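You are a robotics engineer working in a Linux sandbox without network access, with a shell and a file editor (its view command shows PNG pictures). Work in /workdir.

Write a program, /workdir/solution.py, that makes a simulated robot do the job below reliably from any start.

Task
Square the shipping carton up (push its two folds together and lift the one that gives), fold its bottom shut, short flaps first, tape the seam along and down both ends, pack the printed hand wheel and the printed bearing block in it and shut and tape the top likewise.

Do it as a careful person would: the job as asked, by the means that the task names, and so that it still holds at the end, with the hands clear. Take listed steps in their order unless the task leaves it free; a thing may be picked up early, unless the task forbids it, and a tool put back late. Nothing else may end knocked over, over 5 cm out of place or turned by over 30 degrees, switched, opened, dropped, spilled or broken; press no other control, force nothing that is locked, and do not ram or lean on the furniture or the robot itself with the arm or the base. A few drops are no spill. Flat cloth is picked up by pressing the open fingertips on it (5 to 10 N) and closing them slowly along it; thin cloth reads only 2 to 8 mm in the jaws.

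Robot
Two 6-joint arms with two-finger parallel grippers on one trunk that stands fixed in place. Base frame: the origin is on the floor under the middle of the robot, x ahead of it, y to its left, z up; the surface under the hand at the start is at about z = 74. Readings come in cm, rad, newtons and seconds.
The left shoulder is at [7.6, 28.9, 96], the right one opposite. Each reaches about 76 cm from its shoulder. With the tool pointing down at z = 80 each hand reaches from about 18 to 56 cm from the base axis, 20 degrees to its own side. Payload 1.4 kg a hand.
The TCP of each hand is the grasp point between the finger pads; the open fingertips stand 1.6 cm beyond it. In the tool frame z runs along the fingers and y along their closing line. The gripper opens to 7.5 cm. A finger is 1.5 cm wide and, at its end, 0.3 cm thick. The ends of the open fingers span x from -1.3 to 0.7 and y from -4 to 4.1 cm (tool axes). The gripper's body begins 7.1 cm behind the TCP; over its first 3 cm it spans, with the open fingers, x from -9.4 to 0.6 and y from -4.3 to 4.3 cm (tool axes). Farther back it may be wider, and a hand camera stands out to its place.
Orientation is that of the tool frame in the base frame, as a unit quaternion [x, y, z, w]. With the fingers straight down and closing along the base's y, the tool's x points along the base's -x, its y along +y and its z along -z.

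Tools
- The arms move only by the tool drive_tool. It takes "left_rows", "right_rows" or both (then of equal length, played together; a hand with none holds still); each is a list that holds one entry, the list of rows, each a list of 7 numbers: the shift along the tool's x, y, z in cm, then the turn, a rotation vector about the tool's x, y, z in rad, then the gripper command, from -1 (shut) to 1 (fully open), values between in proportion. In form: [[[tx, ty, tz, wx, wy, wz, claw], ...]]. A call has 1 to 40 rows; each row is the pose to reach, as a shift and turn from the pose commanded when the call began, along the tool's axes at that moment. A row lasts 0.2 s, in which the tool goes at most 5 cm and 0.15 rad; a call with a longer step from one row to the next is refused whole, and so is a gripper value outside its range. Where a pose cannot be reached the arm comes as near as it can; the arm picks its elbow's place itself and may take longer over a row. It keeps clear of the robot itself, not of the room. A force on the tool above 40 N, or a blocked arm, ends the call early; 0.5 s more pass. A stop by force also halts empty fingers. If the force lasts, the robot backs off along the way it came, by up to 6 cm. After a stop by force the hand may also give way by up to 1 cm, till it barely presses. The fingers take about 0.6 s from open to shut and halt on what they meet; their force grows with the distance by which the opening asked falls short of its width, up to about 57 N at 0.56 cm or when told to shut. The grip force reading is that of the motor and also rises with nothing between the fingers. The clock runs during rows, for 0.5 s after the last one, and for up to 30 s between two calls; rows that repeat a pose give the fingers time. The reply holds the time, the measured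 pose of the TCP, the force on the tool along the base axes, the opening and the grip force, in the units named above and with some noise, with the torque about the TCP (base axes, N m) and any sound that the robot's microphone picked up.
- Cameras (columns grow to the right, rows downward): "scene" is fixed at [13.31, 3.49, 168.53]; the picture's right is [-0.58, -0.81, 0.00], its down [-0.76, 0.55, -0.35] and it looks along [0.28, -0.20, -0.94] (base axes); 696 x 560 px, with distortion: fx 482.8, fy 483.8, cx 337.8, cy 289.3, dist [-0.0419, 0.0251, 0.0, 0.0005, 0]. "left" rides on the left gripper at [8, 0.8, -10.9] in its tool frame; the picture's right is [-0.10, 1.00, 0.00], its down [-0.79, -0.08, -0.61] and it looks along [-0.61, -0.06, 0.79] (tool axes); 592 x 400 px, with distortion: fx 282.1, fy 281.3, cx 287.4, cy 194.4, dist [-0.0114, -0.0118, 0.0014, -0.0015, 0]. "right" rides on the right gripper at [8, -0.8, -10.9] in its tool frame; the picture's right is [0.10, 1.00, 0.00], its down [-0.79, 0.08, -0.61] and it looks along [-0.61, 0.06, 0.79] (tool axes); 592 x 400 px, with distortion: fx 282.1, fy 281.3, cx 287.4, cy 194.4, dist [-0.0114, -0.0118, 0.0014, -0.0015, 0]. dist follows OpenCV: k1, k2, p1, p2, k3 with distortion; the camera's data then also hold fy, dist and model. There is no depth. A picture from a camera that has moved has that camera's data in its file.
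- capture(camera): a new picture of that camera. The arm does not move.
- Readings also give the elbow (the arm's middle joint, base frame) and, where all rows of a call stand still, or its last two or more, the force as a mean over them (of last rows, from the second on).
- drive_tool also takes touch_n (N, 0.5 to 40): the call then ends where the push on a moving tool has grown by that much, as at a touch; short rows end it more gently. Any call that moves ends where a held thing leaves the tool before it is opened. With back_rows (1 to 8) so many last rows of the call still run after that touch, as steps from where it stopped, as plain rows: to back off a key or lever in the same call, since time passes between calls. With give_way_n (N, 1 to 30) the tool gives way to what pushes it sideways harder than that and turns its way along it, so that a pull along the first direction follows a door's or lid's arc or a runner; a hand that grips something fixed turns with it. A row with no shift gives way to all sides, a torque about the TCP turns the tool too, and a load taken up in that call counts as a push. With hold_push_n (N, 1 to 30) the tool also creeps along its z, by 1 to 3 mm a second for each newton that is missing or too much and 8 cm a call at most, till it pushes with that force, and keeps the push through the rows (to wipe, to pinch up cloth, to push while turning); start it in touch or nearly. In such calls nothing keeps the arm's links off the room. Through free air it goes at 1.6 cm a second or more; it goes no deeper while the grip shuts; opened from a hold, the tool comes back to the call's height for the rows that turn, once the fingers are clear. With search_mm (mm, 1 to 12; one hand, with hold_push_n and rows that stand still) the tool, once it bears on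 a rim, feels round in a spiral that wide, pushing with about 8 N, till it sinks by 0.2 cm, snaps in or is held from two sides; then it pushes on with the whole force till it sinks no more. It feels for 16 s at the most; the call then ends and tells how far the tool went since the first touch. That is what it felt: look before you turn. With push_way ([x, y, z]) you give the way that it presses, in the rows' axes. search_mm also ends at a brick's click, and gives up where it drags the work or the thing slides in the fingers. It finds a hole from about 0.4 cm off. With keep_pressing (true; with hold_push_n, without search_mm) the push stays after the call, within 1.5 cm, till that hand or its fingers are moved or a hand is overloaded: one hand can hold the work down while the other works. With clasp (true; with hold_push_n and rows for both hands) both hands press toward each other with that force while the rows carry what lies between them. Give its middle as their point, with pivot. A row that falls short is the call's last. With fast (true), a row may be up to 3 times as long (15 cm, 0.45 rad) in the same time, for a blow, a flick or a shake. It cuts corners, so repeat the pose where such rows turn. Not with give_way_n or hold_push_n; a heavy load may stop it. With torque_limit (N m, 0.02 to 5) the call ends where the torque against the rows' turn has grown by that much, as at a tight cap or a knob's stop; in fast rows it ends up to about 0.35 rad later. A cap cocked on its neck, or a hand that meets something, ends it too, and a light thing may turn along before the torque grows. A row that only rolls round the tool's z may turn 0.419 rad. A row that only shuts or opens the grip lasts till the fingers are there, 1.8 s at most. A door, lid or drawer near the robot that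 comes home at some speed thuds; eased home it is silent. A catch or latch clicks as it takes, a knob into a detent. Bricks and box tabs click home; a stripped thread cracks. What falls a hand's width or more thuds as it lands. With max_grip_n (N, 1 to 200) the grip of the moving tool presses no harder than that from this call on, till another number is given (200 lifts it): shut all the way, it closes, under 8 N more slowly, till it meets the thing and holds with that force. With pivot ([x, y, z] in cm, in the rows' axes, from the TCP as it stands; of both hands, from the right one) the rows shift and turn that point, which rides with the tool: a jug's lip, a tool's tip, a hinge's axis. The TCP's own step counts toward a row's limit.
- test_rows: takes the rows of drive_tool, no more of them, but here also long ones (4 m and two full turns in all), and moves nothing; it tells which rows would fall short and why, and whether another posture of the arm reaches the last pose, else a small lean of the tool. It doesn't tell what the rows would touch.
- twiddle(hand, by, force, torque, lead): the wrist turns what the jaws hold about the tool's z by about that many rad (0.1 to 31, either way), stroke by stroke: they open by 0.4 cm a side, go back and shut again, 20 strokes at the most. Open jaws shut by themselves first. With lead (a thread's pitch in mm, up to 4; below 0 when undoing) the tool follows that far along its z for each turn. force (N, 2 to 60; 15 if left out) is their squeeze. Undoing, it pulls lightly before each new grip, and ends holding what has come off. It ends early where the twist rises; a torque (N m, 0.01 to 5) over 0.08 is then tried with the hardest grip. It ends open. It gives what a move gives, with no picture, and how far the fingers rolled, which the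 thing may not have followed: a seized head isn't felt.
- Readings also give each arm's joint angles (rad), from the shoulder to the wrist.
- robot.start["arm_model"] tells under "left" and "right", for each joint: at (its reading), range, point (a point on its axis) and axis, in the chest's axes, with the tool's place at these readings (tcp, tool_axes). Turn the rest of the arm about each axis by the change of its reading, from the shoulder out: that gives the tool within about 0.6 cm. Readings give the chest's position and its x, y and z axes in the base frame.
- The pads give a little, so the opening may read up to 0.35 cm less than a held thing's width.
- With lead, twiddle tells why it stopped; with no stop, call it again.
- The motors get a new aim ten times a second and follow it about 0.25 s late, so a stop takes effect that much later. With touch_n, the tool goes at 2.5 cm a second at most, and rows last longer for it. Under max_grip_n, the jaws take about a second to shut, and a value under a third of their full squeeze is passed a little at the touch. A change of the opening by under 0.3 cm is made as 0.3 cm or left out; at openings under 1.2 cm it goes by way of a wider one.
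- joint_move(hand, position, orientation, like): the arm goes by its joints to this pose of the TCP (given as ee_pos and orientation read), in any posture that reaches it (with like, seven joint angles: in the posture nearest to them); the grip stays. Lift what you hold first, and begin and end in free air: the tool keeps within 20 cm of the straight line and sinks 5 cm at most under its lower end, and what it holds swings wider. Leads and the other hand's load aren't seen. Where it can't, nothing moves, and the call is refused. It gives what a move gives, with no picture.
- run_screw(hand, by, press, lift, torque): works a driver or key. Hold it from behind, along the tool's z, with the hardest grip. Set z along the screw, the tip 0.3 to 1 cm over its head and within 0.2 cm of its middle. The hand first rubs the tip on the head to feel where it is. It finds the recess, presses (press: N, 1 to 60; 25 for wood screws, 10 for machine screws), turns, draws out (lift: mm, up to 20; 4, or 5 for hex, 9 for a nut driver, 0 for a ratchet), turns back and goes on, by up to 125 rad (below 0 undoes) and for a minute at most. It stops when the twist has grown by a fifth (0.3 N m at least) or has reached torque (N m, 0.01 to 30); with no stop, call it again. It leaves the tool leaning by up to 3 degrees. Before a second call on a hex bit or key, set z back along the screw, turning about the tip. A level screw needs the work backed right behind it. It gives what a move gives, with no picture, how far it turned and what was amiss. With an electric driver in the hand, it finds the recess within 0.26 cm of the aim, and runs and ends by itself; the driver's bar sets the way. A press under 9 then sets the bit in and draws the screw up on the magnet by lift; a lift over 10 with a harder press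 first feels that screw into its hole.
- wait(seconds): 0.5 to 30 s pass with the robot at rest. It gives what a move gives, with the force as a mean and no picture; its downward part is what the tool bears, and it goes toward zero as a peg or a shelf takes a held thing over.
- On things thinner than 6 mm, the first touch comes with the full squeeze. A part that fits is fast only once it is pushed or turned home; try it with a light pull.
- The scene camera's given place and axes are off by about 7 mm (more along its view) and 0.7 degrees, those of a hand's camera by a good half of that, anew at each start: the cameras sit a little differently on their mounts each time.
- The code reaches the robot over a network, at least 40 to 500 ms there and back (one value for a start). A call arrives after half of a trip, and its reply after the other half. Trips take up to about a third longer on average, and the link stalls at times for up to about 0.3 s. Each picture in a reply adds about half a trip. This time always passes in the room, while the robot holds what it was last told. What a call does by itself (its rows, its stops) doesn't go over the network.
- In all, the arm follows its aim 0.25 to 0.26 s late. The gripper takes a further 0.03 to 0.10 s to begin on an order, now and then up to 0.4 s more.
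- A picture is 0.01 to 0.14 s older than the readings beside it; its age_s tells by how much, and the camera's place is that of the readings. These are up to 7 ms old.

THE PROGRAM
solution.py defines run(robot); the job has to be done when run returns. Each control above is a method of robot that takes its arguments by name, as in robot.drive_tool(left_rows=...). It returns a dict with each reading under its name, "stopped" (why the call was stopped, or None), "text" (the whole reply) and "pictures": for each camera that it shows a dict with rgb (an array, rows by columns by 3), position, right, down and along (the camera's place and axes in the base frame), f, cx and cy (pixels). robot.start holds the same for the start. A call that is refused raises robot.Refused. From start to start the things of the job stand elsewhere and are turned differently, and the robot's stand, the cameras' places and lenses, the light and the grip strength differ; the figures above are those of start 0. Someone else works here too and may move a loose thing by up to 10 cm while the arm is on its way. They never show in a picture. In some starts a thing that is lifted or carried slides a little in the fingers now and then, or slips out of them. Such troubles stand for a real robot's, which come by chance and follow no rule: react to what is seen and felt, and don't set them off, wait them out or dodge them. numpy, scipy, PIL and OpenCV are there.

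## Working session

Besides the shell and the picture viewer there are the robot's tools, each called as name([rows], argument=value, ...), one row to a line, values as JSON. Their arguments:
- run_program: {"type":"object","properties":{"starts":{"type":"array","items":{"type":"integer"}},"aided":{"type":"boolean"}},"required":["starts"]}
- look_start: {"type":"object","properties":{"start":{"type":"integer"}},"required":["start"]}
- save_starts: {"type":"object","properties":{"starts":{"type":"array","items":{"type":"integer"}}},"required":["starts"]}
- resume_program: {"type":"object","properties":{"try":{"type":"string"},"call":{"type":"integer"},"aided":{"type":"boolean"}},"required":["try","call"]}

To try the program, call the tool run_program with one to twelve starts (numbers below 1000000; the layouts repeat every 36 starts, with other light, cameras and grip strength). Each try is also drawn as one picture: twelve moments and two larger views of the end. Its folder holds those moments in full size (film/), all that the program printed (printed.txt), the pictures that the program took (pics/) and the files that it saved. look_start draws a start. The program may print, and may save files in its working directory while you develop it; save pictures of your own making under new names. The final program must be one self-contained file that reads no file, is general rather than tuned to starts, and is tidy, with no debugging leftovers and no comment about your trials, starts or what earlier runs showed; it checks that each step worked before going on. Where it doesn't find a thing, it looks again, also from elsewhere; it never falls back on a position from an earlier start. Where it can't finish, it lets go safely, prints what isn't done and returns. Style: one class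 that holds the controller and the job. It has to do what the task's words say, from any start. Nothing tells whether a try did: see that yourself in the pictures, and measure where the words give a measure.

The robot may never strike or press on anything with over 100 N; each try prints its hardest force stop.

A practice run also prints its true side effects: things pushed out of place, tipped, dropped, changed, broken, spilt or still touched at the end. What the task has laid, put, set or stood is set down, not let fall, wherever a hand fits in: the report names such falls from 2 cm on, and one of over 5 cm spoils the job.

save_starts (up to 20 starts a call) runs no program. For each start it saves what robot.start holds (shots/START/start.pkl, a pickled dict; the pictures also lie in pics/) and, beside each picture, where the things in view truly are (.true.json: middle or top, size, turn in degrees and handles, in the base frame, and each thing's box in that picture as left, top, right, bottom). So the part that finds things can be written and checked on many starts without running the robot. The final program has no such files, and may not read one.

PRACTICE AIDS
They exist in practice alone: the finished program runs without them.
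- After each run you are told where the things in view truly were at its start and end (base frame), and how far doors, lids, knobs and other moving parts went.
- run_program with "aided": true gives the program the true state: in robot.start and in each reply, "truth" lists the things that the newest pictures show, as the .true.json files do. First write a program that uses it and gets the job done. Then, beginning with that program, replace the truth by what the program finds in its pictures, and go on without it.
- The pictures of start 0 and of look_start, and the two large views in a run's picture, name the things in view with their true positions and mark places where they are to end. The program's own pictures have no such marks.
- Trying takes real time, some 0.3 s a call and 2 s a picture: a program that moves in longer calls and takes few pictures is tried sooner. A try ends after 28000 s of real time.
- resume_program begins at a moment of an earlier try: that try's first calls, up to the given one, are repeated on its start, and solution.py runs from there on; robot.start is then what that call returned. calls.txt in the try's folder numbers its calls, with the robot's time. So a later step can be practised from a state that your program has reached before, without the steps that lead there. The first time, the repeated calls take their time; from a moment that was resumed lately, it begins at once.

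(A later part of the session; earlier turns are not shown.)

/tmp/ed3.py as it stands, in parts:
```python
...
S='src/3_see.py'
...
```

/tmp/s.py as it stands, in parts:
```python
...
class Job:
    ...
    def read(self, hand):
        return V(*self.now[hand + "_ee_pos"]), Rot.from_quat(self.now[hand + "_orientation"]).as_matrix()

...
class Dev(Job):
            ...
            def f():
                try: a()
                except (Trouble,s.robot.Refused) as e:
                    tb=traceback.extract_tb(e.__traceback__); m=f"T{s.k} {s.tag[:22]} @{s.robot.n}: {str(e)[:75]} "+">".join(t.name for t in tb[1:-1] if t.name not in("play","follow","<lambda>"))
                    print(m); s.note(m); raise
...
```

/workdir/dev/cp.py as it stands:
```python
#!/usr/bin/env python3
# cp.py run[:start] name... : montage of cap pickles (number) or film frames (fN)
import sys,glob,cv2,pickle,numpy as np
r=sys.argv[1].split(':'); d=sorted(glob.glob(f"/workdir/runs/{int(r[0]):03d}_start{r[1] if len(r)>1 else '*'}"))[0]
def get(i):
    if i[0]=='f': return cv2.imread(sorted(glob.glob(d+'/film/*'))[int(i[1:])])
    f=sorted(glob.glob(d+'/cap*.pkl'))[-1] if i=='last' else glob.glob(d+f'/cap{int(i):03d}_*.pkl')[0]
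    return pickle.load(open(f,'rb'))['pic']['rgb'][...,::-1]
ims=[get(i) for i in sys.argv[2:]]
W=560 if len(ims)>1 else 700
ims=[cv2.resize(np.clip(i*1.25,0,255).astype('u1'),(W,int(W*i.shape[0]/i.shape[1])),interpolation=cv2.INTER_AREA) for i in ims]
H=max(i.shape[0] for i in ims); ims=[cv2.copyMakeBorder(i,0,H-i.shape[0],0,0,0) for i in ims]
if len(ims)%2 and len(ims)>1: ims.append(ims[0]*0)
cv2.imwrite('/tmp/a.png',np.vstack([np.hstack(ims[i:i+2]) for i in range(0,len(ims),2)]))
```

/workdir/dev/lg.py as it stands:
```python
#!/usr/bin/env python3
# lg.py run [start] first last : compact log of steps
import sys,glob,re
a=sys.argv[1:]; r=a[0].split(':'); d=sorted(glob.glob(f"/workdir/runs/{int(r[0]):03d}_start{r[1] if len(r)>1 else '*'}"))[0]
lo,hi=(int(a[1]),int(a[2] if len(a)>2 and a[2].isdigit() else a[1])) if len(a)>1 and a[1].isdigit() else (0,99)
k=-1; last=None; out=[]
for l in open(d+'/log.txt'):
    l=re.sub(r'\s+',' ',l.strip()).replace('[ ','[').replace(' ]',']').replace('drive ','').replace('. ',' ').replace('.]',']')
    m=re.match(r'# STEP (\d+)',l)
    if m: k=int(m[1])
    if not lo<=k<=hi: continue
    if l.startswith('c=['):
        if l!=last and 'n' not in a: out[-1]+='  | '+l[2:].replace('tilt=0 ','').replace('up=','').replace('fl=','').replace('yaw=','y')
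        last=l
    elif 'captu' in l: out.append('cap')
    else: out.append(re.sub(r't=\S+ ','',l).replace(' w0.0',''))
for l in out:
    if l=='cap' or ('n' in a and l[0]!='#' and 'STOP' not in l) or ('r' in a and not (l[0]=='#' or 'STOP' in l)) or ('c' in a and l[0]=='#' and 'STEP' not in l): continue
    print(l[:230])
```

```bash
cd /workdir && python3 dev/lg.py 111:124 15 22 | cut -c1-200 | head -90; python3 dev/lg.py 111:124 25 25
```

```text
# STEP 15 turn the carton for its short top flaps call 307
[308] r8 [33.6 -4.8 94.8] F[1.1 1.1 0.2] w4.86  | [39.5 -12.1 79] +t y8 sh=89 90 91 90 90|-0 -0 7 -1
[310] r5 [36 -4.8 90.1] F[-0.1 -1 1.4] w4.86
[311] r5 [36 -4.5 90.1] F[-2 -1.5 0.2] w0.29  | [39.5 -12 79] +t y9 sh=89 90 91 90 90|-0 -0 1 -1
[312] r22 [37.2 -2.8 90.2] F[-1.9 -1.9 1.2] w0.29  | [45 -0.9 79.2] +t y90 tilt=1 sh=89 90 91 90 90|-0 -0 1 -1
[313] r5 [37.2 -3 90] F[1.5 1.7 -0.1] w4.84  | [45 -0.9 79] +t y90 sh=89 90 90 90 90|-0 -0 5 -1
[314] r4 [37.2 -5.1 94.3] F[-1.3 -0.3 -1.4] w4.84
[315] r14 [47.9 -29.9 98] F[-3.7 0.5 -2.5] w4.84
# SEEN c=[44.9 -0.7 79] up=+t yaw=90 tilsh=89 fl=90 90 90 90|-1 0 5 -1 mis0.04 ERR [-0 0.2] 0 sh-0
# STEP 16 fold the short top flaps call 316
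[317] l20 [45.5 13 87] F[-1.5 -0.5 -0.6] w1.48 r20 [44.7 -15.3 90.6] F[-1.4 0.8 0] w1.46
[319] l6 [45.6 11.1 86.8] F[1.8 7.7 0.2] w1.48 r6 [44.7 -12.3 90.1] F[-0.4 -9 0.4] w1.46  | [44.9 -0.6 79.2] +t y89 tilt=1 sh=89 90 90 90 90|-0 2 5 2
[320] l2 [45.6 11.3 86.3] F[1.3 11 -0.5] w1.48 r2 [44.7 -11.9 89.7] F[0.6 -12.2 1.3] w1.46  | [44.9 -0.5 79.4] +t y89 tilt=3 sh=89 90 90 90 90|-0 2 5 2
[321] l2 [45.6 11.2 85.8] F[-2.2 15.1 0.2] w1.48 r2 [44.8 -11.8 89.5] F[1.6 -14.1 2.8] w1.46  | [44.9 -0.5 79.5] +t y89 tilt=3 sh=89 90 90 90 90|-0 2 5 2
[322] l4 [45.6 11.1 85.5] F[1.8 23.7 3.5] w1.48 r4 [44.7 -11.5 88.2] F[-1.3 -25.8 3.5] w1.44  | [44.9 -0.4 79.3] +t y89 tilt=2 sh=89 90 90 90 90|-0 2 5 2
[323] l2 [45.6 11 85.5] F[-4.6 29.6 5.7] w1.48 r2 [44.6 -11.4 88.2] F[0.2 -31.9 4.9] w1.44
[324] l2 [45.5 11 85.5] F[-3.5 29.7 4.2] w1.48 r2 [44.6 -11.4 88.2] F[0.4 -31.3 5.4] w1.43
[325] l3 [45.6 12.3 85.2] F[-1.9 3.7 0.8] w1.48 r3 [44 -12.5 87.3] F[-0.2 -3.1 1.6] w1.46 STOP stopped in row 3 (right hand): the force on the tool passed its limit at 45 N (the readings are from afte
# T16 fold the short top fla @325: stopped in row 3 (right hand): the force on the tool passed its limit at 45 fold
# LOOSE
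[326] wait t=890.7  | [44.8 0.2 79] +t y88 sh=89 90 90 90 90|-0 2 5 2
[327] r1 [44 -12.5 87.3] F[-5.6 -5.3 1.1] w1.46  | [44.9 0.2 79] +t y87 sh=89 90 90 90 90|-0 2 5 2
[328] r11 [44 -17.8 97.8] F[-2.4 -0.1 -0.3] w1.46  | [45 -0.1 79] +t y88 sh=89 90 90 90 90|-0 2 5 2
[329] l1 [45.9 11.2 85.6] F[-1.9 0.6 -0.7] w1.48  | [44.9 -0.8 79] +t y88 sh=89 90 90 90 90|-0 2 5 2
[330] l8 [45.4 16.4 91.4] F[0 -1.4 -3] w1.48  | [44.9 -0.8 79] +t y88 sh=89 90 90 90 90|-0 1 5 2
# SEEN c=[44.9 -0.6 79] up=+t yaw=88 tilsh=89 fl=90 90 90 90|-2 1 5 1 mis0.04 ERR [-0 0.2] 0 sh-0
# STEP 17 spread the long top flaps call 331
[332] l7 [50.2 -0.2 96.3] F[-3 0.2 -0.9] r7 [39.8 -1.1 97.3] F[0.4 0.2 0]
[333] l23 [55 -0.6 91] F[-8.6 1.3 -1.2] r23 [35.2 -0.4 91.7] F[7.1 1.1 -0.1]  | [44.9 -0.9 79] +t y87 sh=89 90 90 90 90|-16 1 -18 2
[334] l12 [50.3 -0.2 96.2] F[6.5 -0.8 0.5] r12 [39.8 -0.8 97] F[-1.9 -1.3 -0.8]  | [44.8 -0.8 79] +t y87 sh=89 90 90 90 90|-4 1 -4 2
[335] l16 [48.4 29 85.7] F[1.5 -0.8 0.4] r16 [46.4 -18.4 98.2] F[-2.2 0.1 -1.1]
# SEEN c=[44.9 -0.6 79] up=+t yaw=87 tilsh=88 fl=90 90 90 90|-5 0 -4 1 mis0.04 ERR [0 0.2] 0 sh-1
# STEP 18 fold the short top flaps call 336
[337] l16 [46.3 12.3 86.9] F[1.8 0.5 0.1] w1.5 r16 [44.2 -14.2 90.7] F[-0.8 1 1.2] w1.5
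[339] l6 [46.3 10 87.3] F[1.9 4.4 0.9] w1.5 r6 [44.2 -10.2 90.9] F[-3.1 -4.4 -0.5] w1.5  | [44.9 -1.1 79] +t y86 sh=89 90 90 90 90|-4 10 -4 26
[340] l2 [46.3 10.1 87.5] F[-0.4 2 0.5] w1.5 r2 [44.2 -9.8 90.7] F[0.2 -3.8 1.4] w1.5  | [44.8 -1.2 79] +t y86 sh=89 90 90 90 90|-4 9 -4 29
[341] l3 [46.2 10.3 87.6] F[-2.2 1.4 0.2] w1.5 r3 [44.3 -8.4 90] F[-2.9 -4.2 0.9] w1.5  | [44.8 -1.2 79] +t y86 sh=89 90 90 90 90|-4 5 -4 41
[342] l18 [46.1 8.9 90.6] F[5.1 2.6 1.4] w1.5 r18 [44.3 -10.7 86.7] F[-1.8 -3.6 -0.1] w1.5  | [44.9 0.4 79] +t y86 sh=89 90 90 90 90|-4 26 -4 26
[343] l2 [46 8 90.2] F[5.3 2.6 2.2] w1.5 r2 [44.4 -11.1 87] F[0.6 -1.5 -0.5] w1.5  | [44.9 0 79] +t y86 sh=89 90 90 90 90|-4 30 -4 25
[344] l3 [46 7 89.6] F[-3.5 3.1 2.2] w1.5 r3 [44.4 -11.1 87] F[1.8 -1.8 0.5] w1.5  | [44.9 0 79] +t y86 sh=89 90 90 90 90|-4 40 -4 24
[345] l33 [46.3 9.7 83.5] F[1.4 1.8 0.1] w1.5 r33 [44.2 -10.1 91.1] F[1 -1.7 0.3] w1.5  | [44.8 -2.1 79] +t y85 sh=89 90 90 90 90|-4 40 -4 32
[346] l2 [46.2 10.1 84] F[1 -0.2 0.1] w1.5 r2 [44.1 -9.4 91] F[-2.2 -2.1 0.9] w1.5  | [44.7 -1.4 79] +t y86 sh=89 90 90 90 90|-4 40 -4 33
[347] l3 [46.2 10.1 84] F[-1.2 0.3 0.6] w1.5 r3 [44.2 -8.2 90.2] F[-3.3 -1.8 2.1] w1.5  | [44.7 -1.4 79] +t y86 sh=89 90 90 90 90|-4 40 -4 44
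[348] l40 [45.9 5.4 84.5] F[-1.1 -1.5 3.8] w1.5 r40 [44.3 -6.7 84.7] F[1.9 1.9 4.2] w1.5  | [44.8 -1.1 79] +t y86 sh=89 90 90 90 90|-4 97 -4 98
[349] l4 [45.6 7.1 82.8] F[-0.8 -2 4.4] w1.5 r4 [43.9 -8.6 82.7] F[-0.2 2.5 4.8] w1.5  | [44.8 -1.1 79] +t y86 sh=89 90 90 90 90|-4 133 -4 129
[350] wait t=982.6  | [44.8 -1.1 79] +t y86 sh=89 90 90 90 90|-4 136 -4 131
[351] l14 [46.3 10.1 90.8] F[-3 -0.3 -1.4] w1.5 r14 [44.3 -11.5 91.2] F[1.1 0.1 -0.1] w1.5  | [44.8 -1.1 79] +t y86 sh=89 90 90 90 90|-4 82 -4 79
[352] l13 [46.8 18.9 97.7] F[2.3 -0.2 0.3] w1.5 r13 [46.7 -18.4 98.1] F[1.8 0.5 0.6] w1.5
# SEEN c=[44.8 -0.7 79] up=+t yaw=85 tilsh=87 fl=90 90 90 90|-4 91 -4 90 mis0.04 ERR [0 0.3] 1 sh-1
# STEP 19 turn the carton for its long top flaps call 353
[354] r10 [30.4 -47.7 95] F[2.4 -2.5 1.3] w1.5  | [44.8 -1 79] +t y86 sh=89 90 90 90 90|-4 82 -4 79
[355] l13 [38.2 3.2 95] F[-0.1 1.1 0.3] w4.9
[357] l5 [38 1 90.8] F[-0.7 1.2 0.2] w4.9
[358] l5 [38 1.1 90.7] F[-0.5 -0.1 0.6] w0.29  | [44.8 -1.1 79] +t y85 sh=89 90 90 90 90|-4 82 -1 79
[359] l22 [42 -8.8 91.4] F[-0.7 0.9 0.8] w0.29  | [44.8 -2.6 79.3] +t y166 tilt=2 sh=89 90 90 90 90|-4 82 1 79
[360] l5 [41.7 -8.6 91.2] F[-0.3 -0.6 0.1] w4.86  | [44.8 -2.6 79] +t y166 sh=89 90 90 90 90|-4 82 -0 79
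[361] l4 [39.7 -8 95.2] F[0.2 0 -0.4] w4.86
[362] l9 [37 21.6 97.8] F[-1.2 0.2 -0.9] w4.86  | [44.8 -2.6 79] +t y166 sh=89 90 90 90 -|-4 82 -0 79
# SEEN c=[44.8 -2.5 79] up=+t yaw=166 tilsh=88 fl=90 90 90 90|-5 86 0 81 mis0.05 ERR [0 0.1] 0 sh-1
# STEP 20 fold the long top flaps call 363
[364] l18 [48 6.9 87.6] F[1.5 0 -0.3] w1.46 r18 [42.1 -12.9 91.3] F[1.4 -0.3 -0.8] w1.5  | [44.8 -2.6 79] +t y166 sh=89 90 90 90 90|-4 82 -0 79
[366] l7 [47.8 5 87.8] F[3.4 6.3 1.4] w1.46 r7 [42.8 -9.5 91.2] F[-3.9 -9.4 2.4] w1.5  | [44.6 -2.7 79.2] +t y166 tilt=2 sh=90 90 90 90 90|12 82 16 80
[367] l2 [47.9 5.1 88] F[5.7 9.5 1.7] w1.46 r2 [42.8 -8.9 90.5] F[0 -12.4 4.1] w1.5  | [44.6 -2.1 79] +t y166 sh=90 90 90 90 90|15 82 19 80
[368] l3 [48.3 5.7 87.9] F[0.2 11.9 2.8] w1.46 r3 [42.6 -8.5 88.7] F[-7 -16 5.4] w1.5  | [44.8 -1.2 79] +t y164 sh=90 90 90 90 90|15 82 20 80
[369] l3 [48.6 5.8 87.8] F[0.8 16 3.5] w1.46 r3 [42.7 -8.2 88.3] F[-7.7 -20.3 7.9] w1.5  | [44.9 -0.9 79] +t y164 sh=90 90 90 90 90|16 83 21 81
[370] l2 [49 5.6 87.7] F[2.5 19.2 5.1] w1.44 r2 [42.5 -8 88] F[-8.7 -23.7 8.5] w1.5  | [44.8 -0.8 79] +t y164 sh=90 90 90 90 90|18 83 22 82
[371] l17 [47.8 4.5 91.1] F[0.3 12.6 3.8] w1.46 r17 [42.9 -9.7 87] F[-4.1 -11 2.7] w1.5  | [44.5 -1.1 79.1] +t y166 tilt=1 sh=89 90 90 90 90|19 82 13 80
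[372] l3 [47.9 3.5 90.5] F[6.9 16.6 7.8] w1.46 r3 [42.8 -10.5 86.8] F[-2.1 -13.9 2.8] w1.5  | [44.5 -1.5 79.6] +t y166 tilt=4 sh=90 90 90 90 90|20 83 14 80
[373] l2 [47.8 3.1 90.5] F[4.4 19.1 7.6] w1.44 r2 [42.8 -10.7 86.6] F[-4 -16.1 1.9] w1.5  | [44.5 -1.7 79.6] +t y165 tilt=5 sh=90 90 90 90 90|21 83 15 81
[374] l2 [47.8 2.8 90.5] F[6 19.3 9.1] w1.44 r2 [42.8 -10.7 86.4] F[-6.8 -18.3 3.9] w1.5  | [44.5 -1.8 79.6] +t y165 tilt=5 sh=89 90 90 90 90|23 84 16 82
[375] l3 [48.1 2.4 89.2] F[6.5 22.2 11.8] w1.43 r3 [42.6 -10.7 86.2] F[-6.7 -17.2 5.9] w1.5  | [44.7 -2.5 79] +t y163 sh=89 90 90 90 90|28 85 18 83
[376] l2 [45.7 -1.8 89.8] F[-1.5 0.1 0.2] w1.46 r2 [43.6 -7.8 88.2] F[-1 0.4 -2.4] w1.5  | [45 1.2 79] +t y167 sh=89 90 90 90 90|26 85 7 82
[377] l5 [46.3 0.9 88.4] F[0.5 -1.6 2.3] w1.46 r5 [43 -9.6 87.8] F[1.1 -0.4 -1.1] w1.5  | [45 1.3 79] +t y167 sh=89 90 90 90 90|26 85 7 82
[378] l33 [47.2 3.5 85.1] F[2.6 -0.8 0.8] w1.46 r33 [43 -8.3 92.1] F[-1.8 0.1 0.3] w1.5  | [46.4 6.8 79] +t y165 sh=89 90 90 90 90|73 89 6 88
[379] l2 [47.4 4 85.5] F[-2.7 -0.6 1.9] w1.46 r2 [43 -7.9 91.6] F[-1.4 0.7 1.5] w1.5  | [46.4 6.9 79] +t y165 tilt=1 sh=89 90 90 90 90|70 89 6 88
[380] l3 [47.4 4.2 85.4] F[1.5 -1.4 3.1] w1.46 r3 [42.9 -7.3 90.2] F[-1.2 -0.4 0.9] w1.5  | [46.4 7 79.1] +t y165 tilt=2 sh=89 90 90 90 90|71 89 6 88
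[381] l3 [47.4 4.6 85.2] F[0.6 -1.4 3] w1.46 r3 [42.7 -6.9 88.3] F[-1.4 -0.7 0.4] w1.5  | [46.5 7.2 79.2] +t y165 tilt=4 sh=89 90 90 90 90|72 89 6 88
[382] l40 [46.3 1.6 84.4] F[0.7 -0.2 0.6] w1.46 r40 [42.5 -6.8 84.3] F[-2.1 0 0.7] w1.5  | [47.5 6.9 79] +t y164 sh=89 90 90 90 90|42 87 5 85
[383] l1 [46.3 1.6 84.4] F[0.6 -0.7 0.3] w1.46 r1 [42.5 -6.8 84.4] F[-0.6 -0.2 0.8] w1.5
[384] wait t=1094.3
[385] l11 [48 6.1 91.4] F[-5.6 -0.1 -2.4] w1.46 r11 [42.4 -11.2 91.6] F[0.3 0.4 -1.5] w1.5  | [47.5 6.8 79] +t y164 sh=89 90 90 90 90|42 87 5 85
[386] r13 [48.2 -28.7 85.5] F[-1.6 -0.7 0.6] w1.5
# SEEN c=[47.3 7.1 79] up=+t yaw=163 tilsh=87 fl=90 90 90 90|44 86 4 81 mis0.07 ERR [-0.1 0.3] 1 sh-2
# STEP 21 turn the carton for its short top flaps call 387
[388] r9 [30.7 -47.3 95.4] F[-0.1 0.3 -0.7] w1.5
[389] l15 [41.7 1 95.4] F[0.5 0.7 0.7] w4.86
cap  | [47.5 6.8 79] +t y164 sh=89 90 90 90 -|42 87 5 -
[391] l5 [43.6 0.2 90.9] F[-0.2 -0.5 0.7] w4.86
[392] l5 [43.6 0.2 90.7] F[-0.2 0.5 -0.5] w0.29  | [47.4 6.4 79] +t y163 sh=89 90 90 90 -|42 87 3 -
[393] l22 [38 0.4 90.7] F[-3 0.3 0.1] w0.29  | [44.6 -1.7 79.1] +t y91 tilt=1 sh=89 90 90 90 -|42 87 1 -
# STEP 25 tape the top call 430
[431] l11 [30.1 47.4 95.5] F[3 2.3 1.7] w1.53  | [44.2 -1.8 79] +t y167 sh=89 90 90 90 90|53 88 53 94
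[432] r24 [36.1 -56.4 82.4] F[-0.2 -0.1 0.6] w6.5  | [44.2 -1.8 79] +t y167 sh=89 - - - -|- - - -
# CLOSE gun [41.1 -52.9 76.9] 21 [0.2 0.1 0]
[434] r7 [36.4 -55.6 75.7] F[-12.5 0 29.5] w6.43
[435] r5 [37.1 -57.2 76] F[-0.8 -3 8.3] w2.18 STOP stopped in row 1 (right hand): the force on the tool passed its limit at 40 N (the readings are from after the stop); th
# T25 tape the top @435: stopped in row 1 (right hand): the force on the tool passed its limit at 40 tape>take_gun>grip
# LOOSE
[436] wait t=1294.2
[437] r1 [37.1 -57.2 76] F[-5 2 6.8] w2.18
[438] r5 [37.1 -57.3 76.2] F[-1.3 0.7 0.3] w3.98
[439] r8 [36.6 -57.2 83.5] F[1.7 -1.9 -0.4] w3.98
# SEEN c=[44.3 -1.6 79] up=+t yaw=167 tilsh=90 fl=90 90 90 90|53 90 54 95 mis0.03
[441] r13 [14.3 -61.2 85.7] F[1 -2.4 -1] w3.98
```

```bash
cd /workdir && cat > dev/e58.py <<'EOF'
import glob,re,sys,numpy as np
for d in sorted(sum([glob.glob(f'/workdir/runs/{int(r):03d}_start*') for r in sys.argv[1:]],[])):
    L=[l.strip() for l in open(d+'/log.txt') if not l.strip().startswith('c=[')]
    out=[]
    for i,l in enumerate(L):
        if 'CLOSE gun' in l:
            m=re.search(r'r\d+ \[(.*?)\] F\[(.*?)\]',L[i+1]); m2=re.search(r'r\d+ \[(.*?)\] F\[(.*?)\]',L[i+2])
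            if m and m2:
                p=np.array(m[1].split(),float); f=np.array(m[2].split(),float); f2=np.array(m2[2].split(),float)
                out.append(f"({p[0]:.0f},{p[1]:.0f},{p[2]:.1f}) Fz{f[2]:.0f}/{f2[2]:.0f}")
    print(d[-12:],*out)
EOF
python3 dev/e58.py 110 111
```

```text
110_start113 (40,-63,76.9) Fz1/1 (34,-63,77.2) Fz0/2 (34,-63,77.2) Fz1/2 (36,-62,76.8) Fz0/2
110_start116 (43,-55,76.6) Fz1/0 (40,-55,76.2) Fz1/2 (41,-55,76.0) Fz2/1 (40,-55,76.6) Fz1/0
110_start118 (50,-58,77.2) Fz2/2 (46,-58,77.5) Fz1/3 (46,-58,77.5) Fz0/2 (45,-58,77.2) Fz0/-0
110_start124 (39,-57,76.7) Fz2/2 (35,-57,76.9) Fz0/-0
110_start126 (44,-54,76.7) Fz1/1 (35,-54,77.6) Fz2/3 (35,-54,77.4) Fz1/1 (35,-55,76.9) Fz-0/0
110_start127 (37,-54,76.7) Fz1/2 (36,-55,77.0) Fz0/1 (36,-55,77.0) Fz1/0 (36,-54,76.8) Fz1/1
111_start124 (39,-57,76.6) Fz3/3 (35,-57,76.7) Fz1/0 (36,-56,75.7) Fz30/8 (36,-58,76.5) Fz0/0 (35,-57,76.3) Fz4/6
111_start129 (42,-46,76.7) Fz1/0 (36,-45,76.3) Fz0/0 (35,-45,76.1) Fz2/1 (35,-45,76.4) Fz1/1
111_start130 (51,-53,77.4) Fz1/1 (45,-52,77.4) Fz0/2 (45,-52,77.3) Fz2/-1 (46,-53,77.3) Fz2/1
111_start131 (41,-45,76.5) Fz1/2 (35,-45,76.5) Fz2/2 (35,-45,76.5) Fz1/1 (35,-45,76.5) Fz2/-1
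111_start132 (50,-57,76.8) Fz1/1 (46,-57,76.8) Fz1/1
111_start133 (50,-57,77.0) Fz1/2 (40,-56,76.8) Fz1/2 (39,-56,76.8) Fz1/1 (39,-56,76.9) Fz2/2
111_start134 (40,-65,76.8) Fz1/2 (40,-64,76.9) Fz1/1
111_start135 (40,-48,76.6) Fz1/1 (35,-48,76.7) Fz1/3 (36,-48,76.7) Fz0/-0 (36,-48,76.4) Fz-0/1
111_start136 (40,-47,76.7) Fz1/2 (35,-46,76.9) Fz1/-0 (35,-47,76.8) Fz2/1 (36,-47,76.7) Fz1/2
111_start137 (42,-45,76.6) Fz2/0 (36,-45,76.4) Fz1/1 (35,-45,76.3) Fz2/0 (36,-46,76.4) Fz-1/-0 (35,-45,76.6) Fz1/0
111_start138 (54,-52,76.1) Fz1/1 (40,-51,76.2) Fz1/1 (40,-51,76.3) Fz2/2 (40,-51,76.3) Fz2/1
111_start139 (35,-47,76.5) Fz1/1 (33,-47,76.8) Fz1/1 (32,-47,76.9) Fz1/3 (32,-48,76.6) Fz0/1
```

```bash
cd /workdir && cat > dev/e59.py <<'EOF'
import glob,re,sys,numpy as np
for d in sorted(sum([glob.glob(f'/workdir/runs/{int(r):03d}_start*') for r in sys.argv[1:]],[])):
    steps=open(d+'/log.txt').read().split('# STEP ')[1:]
    out=[]
    for s in steps:
        m=re.match(r'\d+ fold the (\w+) (\w+)',s)
        if not m: continue
        F=[np.linalg.norm(np.array(x.split(),float)) for x in re.findall(r'F\[(.*?)\]',s)]
        fl=[x for l in s.split('\n') if l.strip().startswith('c=[') for x in re.findall(r'fl=(.*)',l)]
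        if not fl: continue
        e=int(m[2]=='top'); a=fl[0].split('|')[e].split(); b=fl[-1].split('|')[e].split()
        if m[1]=='short': out.append(f"{m[2][0]}S[{a[0]},{a[2]}]F{max(F):.0f}>{b[1]},{b[3]}")
        else: out.append(f"{m[2][0]}L F{max(F):.0f}>{b[0]},{b[2]}")
    print(d[-12:].replace('_start',':'),' | '.join(out))
EOF
python3 dev/e59.py 104 105 106 107 108 110 111
```

```text
104:112 bS[0,-1]F14>94,94 | bL F12>53,53 | tS[1,1]F6>94,92 | tL F14>53,53
104:113 
104:114 bS[0,-0]F13>94,91 | bL F14>53,53
104:115 
104:116 
104:117 bS[1,-2]F11>95,94 | bL F17>53,53 | tS[0,0]F10>85,91 | tS[0,0]F11>85,95 | tL F12>53,53
104:118 bS[-1,-1]F16>95,94 | bL F15>53,53 | tS[-0,1]F6>95,96 | tL F17>53,53
104:119 bS[0,-1]F8>95,95 | bL F14>53,53 | tS[0,-0]F8>96,88 | tL F14>53,53
104:120 bS[0,-1]F11>92,93 | bL F11>53,53 | tS[-0,2]F7>89,90 | tS[-0,-1]F14>92,96 | tL F10>53,53
104:121 bS[-1,-1]F11>93,95 | bS[-1,-1]F17>94,97 | bL F14>53,53 | tS[-0,-1]F10>94,87 | tS[-0,-1]F12>95,93 | tL F11>53,53
104:122 bS[0,-1]F10>95,95 | bL F17>53,53 | tS[-0,-1]F7>97,90 | tL F15>53,53
104:123 bS[-1,-2]F15>93,93 | bL F16>48,53 | tS[-0,-1]F8>94,88 | tL F15>53,5 | tS[53,3]F22>94,96 | tL F19>53,53
105:108 
105:113 
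105:115 
105:116 
105:118 
105:119 
105:195 
106:113 bS[-0,-1]F14>95,94
106:114 bS[0,-0]F12>94,92 | bL F14>53,53 | tS[-0,-0]F7>95,86 | tL F12>53,53
106:115 bS[0,-2]F14>95,93 | bL F17>53,53 | tS[0,1]F10>96,95 | tL F13>53,53
106:116 bS[-1,-2]F18>94,94 | bS[-1,-2]F21>96,95 | bL F16>37,1
106:118 bS[-1,-1]F23>94,94 | bL F16>53,53
106:124 bS[-2,-1]F14>93,94 | bS[-2,-1]F10>94,96 | bL F12>53,53 | tS[4,-1]F37>2,2 | tS[-5,-1]F6>80,82 | tS[-5,-1]F10>80,96 | tL F14>50,53
106:125 bS[0,-1]F13>95,94 | bL F10>53,53 | tS[-0,1]F8>96,87 | tL F14>53,53
106:126 bS[0,0]F17>94,93 | bL F16>53,53
106:127 bS[-1,-2]F12>95,94 | bL F16>53,53 | tS[0,-0]F11>95,91 | tL F14>54,53
106:128 bS[-0,-1]F18>95,92 | bL F12>53,53 | tS[-0,1]F8>95,89 | tL F13>53,53
107:113 
107:116 
107:118 
107:126 
107:127 
108:113 
108:116 
108:118 
108:126 
108:127 
110:113 bS[0,0]F11>94,94 | bL F10>53,53 | tS[0,-1]F6>94,86 | tS[0,-1]F10>96,97 | tL F9>53,53
110:116 bS[-0,1]F13>93,95 | bS[-0,1]F16>95,95 | bL F10>53,53 | tS[-0,-1]F10>80,89 | tS[-0,-1]F12>81,97 | tL F15>53,53
110:118 bS[-0,-2]F21>94,92 | bL F11>53,53 | tS[0,-1]F6>95,90 | tL F12>53,53
110:124 bS[-2,-2]F9>94,94 | bL F12>53,53
110:126 bS[0,-2]F11>94,94 | bL F13>53,53 | tS[-0,-1]F8>95,89 | tL F12>53,53
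110:127 bS[0,1]F12>94,94 | bL F12>53,53 | tS[-0,-1]F5>95,85 | tS[-0,-1]F8>96,96 | tL F11>54,54
111:124 bS[-1,-1]F9>94,94 | bL F12>53,53 | tS[-0,5]F32>1,2 | tS[-4,-4]F6>82,79 | tL F27>42,5 | tS[42,4]F10>87,95 | tL F8>53,53
111:129 bS[0,-2]F7>94,94 | bS[0,-2]F12>95,96 | bL F12>53,53 | tS[0,-1]F7>94,87 | tL F12>53,53
111:130 bS[0,-0]F9>94,94 | bL F14>53,53 | tS[-0,-1]F6>95,85 | tL F16>53,53
111:131 bS[0,-0]F9>94,95 | bL F12>53,53 | tS[-0,-0]F8>94,86 | tS[-0,-0]F7>96,97 | tL F12>54,54
111:132 bS[-0,-1]F10>94,94 | bL F11>53,53
111:133 bS[-1,-1]F12>95,94 | bL F13>53,53 | tS[1,-1]F7>95,89 | tL F14>53,53
111:134 bS[-0,-0]F12>94,95 | bS[-0,-0]F16>96,95 | bL F12>53,53 | tS[0,-1]F7>95,88 | tL F11>53,53
111:135 bS[0,-1]F11>95,94 | bL F10>53,53 | tS[0,-0]F6>95,88 | tL F13>53,53
111:136 bS[0,-1]F8>95,94 | bL F12>53,53 | tS[-0,-1]F7>95,85 | tS[-0,-1]F14>96,96 | tS[-0,-1]F15>96,96 | tS[-0,-1]F17>97,96 | tS[-0,-1]F16>97,96 | tS[-0,-1]F16>97,96 | tL F12>54,54
111:137 bS[0,0]F8>94,94 | bS[0,0]F18>96,95 | bL F11>53,53 | tS[-0,-0]F6>95,89 | tL F12>53,53
111:138 bS[0,0]F11>94,95 | bL F12>53,53 | tS[-0,-1]F8>95,90 | tL F11>53,53
111:139 bS[0,1]F10>94,94 | bL F11>53,53 | tS[0,-0]F5>95,87 | tL F12>53,53
```

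```bash
cd /workdir && python3 dev/lg.py 111:124 25 26 | head -22; python3 dev/cp.py 111:124 432 439 441 443 2>&1 | tail -2; ls runs/111_start124 | grep cap4; grep -n "CLOSE gun" runs/111_start124/log.txt
```

```text
# STEP 25 tape the top call 430
[431] l11 [30.1 47.4 95.5] F[3 2.3 1.7] w1.53  | [44.2 -1.8 79] +t y167 sh=89 90 90 90 90|53 88 53 94
[432] r24 [36.1 -56.4 82.4] F[-0.2 -0.1 0.6] w6.5  | [44.2 -1.8 79] +t y167 sh=89 - - - -|- - - -
# CLOSE gun [41.1 -52.9 76.9] 21 [0.2 0.1 0]
[434] r7 [36.4 -55.6 75.7] F[-12.5 0 29.5] w6.43
[435] r5 [37.1 -57.2 76] F[-0.8 -3 8.3] w2.18 STOP stopped in row 1 (right hand): the force on the tool passed its limit at 40 N (the readings are from after the stop); th
# T25 tape the top @435: stopped in row 1 (right hand): the force on the tool passed its limit at 40 tape>take_gun>grip
# LOOSE
[436] wait t=1294.2
[437] r1 [37.1 -57.2 76] F[-5 2 6.8] w2.18
[438] r5 [37.1 -57.3 76.2] F[-1.3 0.7 0.3] w3.98
[439] r8 [36.6 -57.2 83.5] F[1.7 -1.9 -0.4] w3.98
# SEEN c=[44.3 -1.6 79] up=+t yaw=167 tilsh=90 fl=90 90 90 90|53 90 54 95 mis0.03
[441] r13 [14.3 -61.2 85.7] F[1 -2.4 -1] w3.98
# STEP 26 tape the top call 442
[443] r13 [35.5 -57.3 84.3] F[-0.7 0.6 1] w6.48
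# CLOSE gun [41.3 -53.2 76.9] 21 [0.1 0.2 0]
[445] r7 [35.8 -57.5 76.5] F[-1.5 0.9 0.2] w6.48
[446] r5 [36 -57.6 76.5] F[-1.4 2.4 0] w2.18
[447] r7 [36.2 -57.3 83.3] F[0.1 0.3 -5] w2.18
[448] l15 [41.4 -0.7 92.5] F[-1.8 2.1 -0.6] w7.48  | [44.2 -1.7 79] +t y167 sh=89 - - 90 90|53 88 53 94
cap  | [44.2 -1.8 79] +t y167 sh=89 - - - -|53 88 53 -
                                                             ~~~~~~~~~~~~~~~~~~~~~~~~~~~~~~~~~~~~~~^^^
IndexError: list index out of range
cap408_scene.pkl
cap411_scene.pkl
cap418_scene.pkl
cap420_scene.pkl
cap430_scene.pkl
cap433_right.pkl
cap440_scene.pkl
cap442_scene.pkl
cap444_right.pkl
cap449_scene.pkl
327:  # CLOSE gun [ 44.7 -53.8  76.9] 12 [0.4 0.1 0. ]
350:  # CLOSE gun [ 40.6 -52.8  76.9] 20 [-0.2  0.   0. ]
990:  # CLOSE gun [ 41.1 -52.9  76.9] 21 [0.2 0.1 0. ]
1006:  # CLOSE gun [ 41.3 -53.2  76.9] 21 [0.1 0.2 0. ]
1222:  # CLOSE gun [ 40.8 -52.7  76.9] 22 [0.3 0.2 0. ]
```

```bash
cd /workdir && python3 dev/lg.py 111:136 0 99 r | grep -A1 "short top" | cut -c1-150; cat dev/cp.py
```

```text
# STEP 14 turn the carton for its short top flaps call 285
# SEEN c=[44.9 -1.4 79] up=+t yaw=90 tilsh=89 fl=90 90 90 90|1 0 -2 -2 mis0.08 ERR [0 -0.4] 0 sh-1
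# STEP 15 fold the short top flaps call 295
# SEEN c=[44.9 -2.6 79] up=+t yaw=89 tilsh=90 fl=90 90 90 90|1 90 -4 72 mis0.04 ERR [0 -0.5] 0 sh-0
# STEP 16 fold the short top flaps call 312
# SEEN c=[44.9 -2.7 79] up=+t yaw=89 tilsh=89 fl=90 90 90 90|1 91 -3 72 mis0.04 ERR [0 -0.5] 1 sh-0
# STEP 17 fold the short top flaps call 319
# SEEN c=[44.9 -2.7 79] up=+t yaw=89 tilsh=89 fl=90 90 90 90|1 89 -3 72 mis0.04 ERR [0 -0.5] 1 sh-0
# STEP 18 fold the short top flaps call 326
# SEEN c=[44.8 -2.6 79] up=+t yaw=89 tilsh=89 fl=90 90 90 90|1 90 -3 72 mis0.04 ERR [-0.1 -0.5] 1 sh-1
# STEP 19 fold the short top flaps call 333
# SEEN c=[44.9 -2.7 79] up=+t yaw=89 tilsh=90 fl=90 90 90 90|1 84 -3 72 mis0.04 ERR [-0 -0.6] 0 sh0
# STEP 20 fold the short top flaps call 340
# SEEN c=[44.9 -2.7 79] up=+t yaw=89 tilsh=90 fl=90 90 90 90|1 85 -3 90 mis0.04 ERR [-0 -0.6] 0 sh0
#!/usr/bin/env python3
# cp.py run[:start] name... : montage of cap pickles (number) or film frames (fN)
import sys,glob,cv2,pickle,numpy as np
r=sys.argv[1].split(':'); d=sorted(glob.glob(f"/workdir/runs/{int(r[0]):03d}_start{r[1] if len(r)>1 else '*'}"))[0]
def get(i):
    if i[0]=='f': return cv2.imread(sorted(glob.glob(d+'/film/*'))[int(i[1:])])
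    f=sorted(glob.glob(d+'/cap*.pkl'))[-1] if i=='last' else glob.glob(d+f'/cap{int(i):03d}_*.pkl')[0]
    return pickle.load(open(f,'rb'))['pic']['rgb'][...,::-1]
ims=[get(i) for i in sys.argv[2:]]
W=560 if len(ims)>1 else 700
ims=[cv2.resize(np.clip(i*1.25,0,255).astype('u1'),(W,int(W*i.shape[0]/i.shape[1])),interpolation=cv2.INTER_AREA) for i in ims]
H=max(i.shape[0] for i in ims); ims=[cv2.copyMakeBorder(i,0,H-i.shape[0],0,0,0) for i in ims]
if len(ims)%2 and len(ims)>1: ims.append(ims[0]*0)
cv2.imwrite('/tmp/a.png',np.vstack([np.hstack(ims[i:i+2]) for i in range(0,len(ims),2)]))
```

```bash
cd /workdir && python3 dev/cp.py 111:124 430 433 442 444
```

```text
(no output)
```

View /tmp/a.png

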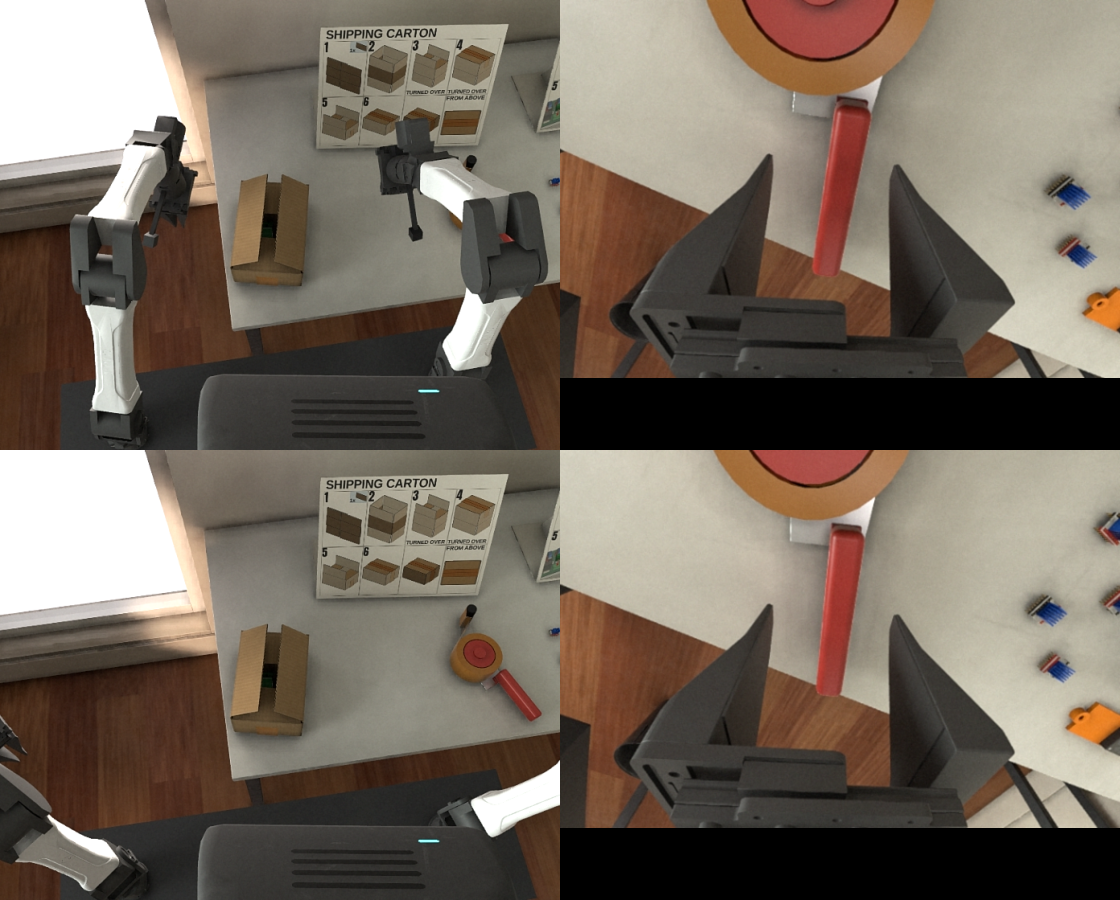

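```bash
cd /workdir && python3 dev/lg.py 111:124 22 24 | cut -c1-330 | tail -42; grep -n "TEXT\|JOINT" runs/111_start124/log.txt | cut -c1-300
```

```text
# STEP 22 fold the short top flaps call 397
[398] l20 [45.2 12 90.2] F[0.2 0.4 0.5] w1.54 r20 [44.9 -14.6 83.7] F[0.3 0.5 0.3] w1.5  | [44.6 -1.8 79] +t y90 sh=89 90 90 90 90|42 87 4 85
[400] l6 [45.2 7.6 90.9] F[-1 0.1 0.4] w1.54 r6 [44.8 -11.6 84.3] F[0.6 -0.5 -1.4] w1.5  | [44.5 0.7 79] +t y90 sh=89 90 90 90 90|42 87 4 85
[401] l2 [45.1 7.1 90.6] F[-2 1 -0.6] w1.54 r2 [44.8 -12.2 84.6] F[-1.8 0.5 -0.2] w1.5
[402] l3 [45 6.1 89.5] F[-0.2 0 1.9] w1.54 r3 [44.9 -12.3 84.5] F[-0.5 0.7 -0.1] w1.5
[403] l40 [44.7 5.5 83.9] F[-0.7 0.6 1.9] w1.54 r40 [44.1 -8 84.4] F[-5.1 -0.8 5.1] w1.48  | [44.7 0.8 79] +t y89 sh=89 90 90 90 90|42 103 4 114
[404] l6 [44.5 6.7 82.6] F[-3.3 -1.9 5.1] w1.53 r6 [44.2 -9.4 82.3] F[-5.6 3.3 7.4] w1.48  | [45.3 0 79] +t y92 sh=89 90 90 90 90|47 123 4 155
[405] wait t=1180.9  | [45.3 0 79] +t y92 sh=89 90 90 90 90|47 124 4 155
[406] l15 [45.2 9.3 90.7] F[2.1 -1.3 0] w1.54 r15 [44.7 -12.4 91.3] F[-0.1 -0.3 -1.5] w1.5  | [45.4 -0.4 79] +t y91 sh=89 90 90 90 90|42 87 4 95
[407] l14 [37.4 20.9 85.9] F[-0.1 0 0.3] w1.54 r14 [46.6 -18.5 98.2] F[-0.6 -1.2 -0.8] w1.5
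# SEEN c=[45.4 -0.1 79] up=+t yaw=91 tilsh=89 fl=90 90 90 90|41 98 4 96 mis0.03 ERR [0 0.3] 0 sh-0
# STEP 23 turn the carton for its long top flaps call 408
[409] r10 [30.4 -47.5 95.3] F[0.3 0.5 0.7] w1.5
[410] l12 [38.6 2.9 95.3] F[-1.5 1 -0.2] w4.94
cap  | [45.4 -0.4 79] +t y91 sh=89 90 90 90 -|42 87 4 95
[412] l5 [38.6 0.8 90.9] F[-0.4 0.2 1.3] w4.94
[413] l5 [38.5 0.8 90.7] F[1.8 -2.3 1.2] w0.28  | [45.4 -0.4 79] +t y91 sh=89 90 90 90 -|42 87 0 94
[414] l22 [41.8 -8.3 91.2] F[-2.3 3 -1.8] w0.28  | [44.3 -1.6 79.2] +t y166 tilt=1 sh=89 90 90 90 -|42 87 3 94
[415] l5 [41.7 -8.1 91] F[1.9 -2.2 -0.4] w4.93  | [44.2 -1.7 79] +t y166 sh=89 90 90 90 -|42 87 4 94
[416] l4 [39.8 -7.5 95.2] F[-1.2 1.4 -1.7] w4.93
[417] l9 [37.3 21.6 97.6] F[1.8 -0.4 0.6] w4.93
cap  | [44.2 -1.7 79] +t y166 sh=89 90 90 90 90|42 87 4 94
# SEEN c=[44.3 -1.5 79] up=+t yaw=166 tilsh=90 fl=90 90 90 90|42 90 1 95 mis0.06 ERR [0.1 0.2] 0 sh1
# STEP 24 fold the long top flaps call 418
[419] l18 [47.8 8.1 83.7] F[-1.2 0.1 1.5] w1.53 r18 [41.6 -11.9 91] F[0.2 -0.4 -0.6] w1.5
[421] l7 [47.2 5.7 84.1] F[-2.3 5.3 0.4] w1.53 r7 [42.5 -7.9 91.7] F[-1.2 -4.7 0.8] w1.5  | [44 -2.7 79.2] +t y166 tilt=2 sh=89 90 90 90 90|42 87 28 94
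[422] l2 [47.2 5.7 84.6] F[-1 2.7 0.1] w1.53 r2 [42.7 -7.4 91.4] F[-2.7 -3.5 2.5] w1.5  | [44 -2.4 79.2] +t y167 tilt=1 sh=89 90 90 90 90|42 87 31 94
[423] l3 [47.2 5.9 84.6] F[1.1 0.2 0.5] w1.53 r3 [42.9 -6.4 90.4] F[-0.9 -4 4.9] w1.5  | [44.1 -2.1 79] +t y167 sh=89 90 90 90 90|42 87 41 94
[424] l3 [47.2 5.9 84.6] F[0.6 1.1 0.1] w1.53 r3 [43.1 -5.5 89.3] F[-1.7 -2.4 5.7] w1.5  | [44.1 -2.1 79] +t y167 sh=89 90 90 90 90|42 87 55 94
[425] l40 [46 1.4 86] F[-4.8 -0.1 5.8] w1.53 r40 [43.1 -4.9 86.2] F[2.9 0.4 4.2] w1.5  | [44.2 -1.8 79] +t y167 sh=89 90 90 90 90|80 89 85 94
[426] l2 [46 1.6 85.2] F[3.5 -0.8 7.2] w1.53 r2 [42.8 -5 85.6] F[-0.1 -0.5 8.2] w1.5  | [44.2 -1.8 79] +t y167 sh=89 90 90 90 90|90 90 90 94
[427] wait t=1269.3
[428] l11 [47.4 6.9 91.4] F[-3.2 0.3 -0.1] w1.53 r11 [42 -10.3 91.6] F[1.9 0.1 -1.2] w1.5  | [44.2 -1.8 79] +t y167 sh=89 90 90 90 90|53 88 53 94
[429] l16 [47.2 18.4 86] F[3.8 -1.9 0.4] w1.53 r16 [48.3 -28.7 85.7] F[-2 -0.1 -0.3] w1.5
# SEEN c=[44.3 -1.5 79] up=+t yaw=167 tilsh=90 fl=90 90 90 90|53 90 53 95 mis0.02 ERR [0.1 0.2] 1 sh0
618:  # TEXT right hand out of reach, approached as far as the arm can: row 3 (row 3: the arm would meet the robot's body; short by 1.3 cm and 0.0 rad)
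630:[269] joint t=749.6  JOINT [ 47.9 -30.   86.2][ 47.9 -30.   86.1]
```

```bash
cd /workdir && grep -o "^\[[0-9]*\] drive t=[0-9.]* [lr][0-9]* \[ *\(29\|30\)\.[0-9]* *-\?4[78][^]]*\]" runs/111_start124/log.txt; grep -h "STOP" runs/111_start124/log.txt | cut -c1-60; grep -A3 "^325\|^ *325" runs/111_start124/calls.txt | cut -c1-600 | head
```

```text
[12] drive t=30.9 l20 [29.6 47.6 97. ]
[88] drive t=212.2 l14 [29.6 47.6 97. ]
[119] drive t=363.4 r20 [ 30.1 -48.2  97.1]
[157] drive t=489.5 l24 [29.6 47.6 96.9]
[236] drive t=644.3 l21 [29.6 47.4 96.9]
[251] drive t=701.0 l11 [30.  47.3 97.2]
[284] drive t=786.1 r7 [ 30.  -48.3  96.9]
[294] drive t=811.8 l18 [29.6 47.7 97. ]
[354] drive t=995.6 r10 [ 30.4 -47.7  95. ]
[388] drive t=1105.5 r9 [ 30.7 -47.3  95.4]
[409] drive t=1194.9 r10 [ 30.4 -47.5  95.3]
[431] drive t=1282.2 l11 [30.1 47.4 95.5]
[520] drive t=1456.0 l20 [29.6 47.7 97.2]
[325] drive t=888.9 l3 [45.6 12.3 85.2] F[-1.9  3.7  0.8] w1
[435] drive t=1292.5 r5 [ 37.1 -57.2  76. ] F[-0.8 -3.   8.3
325 888.9 s drive_tool
326 890.7 s wait
327 891.7 s drive_tool
328 894.6 s drive_tool
```

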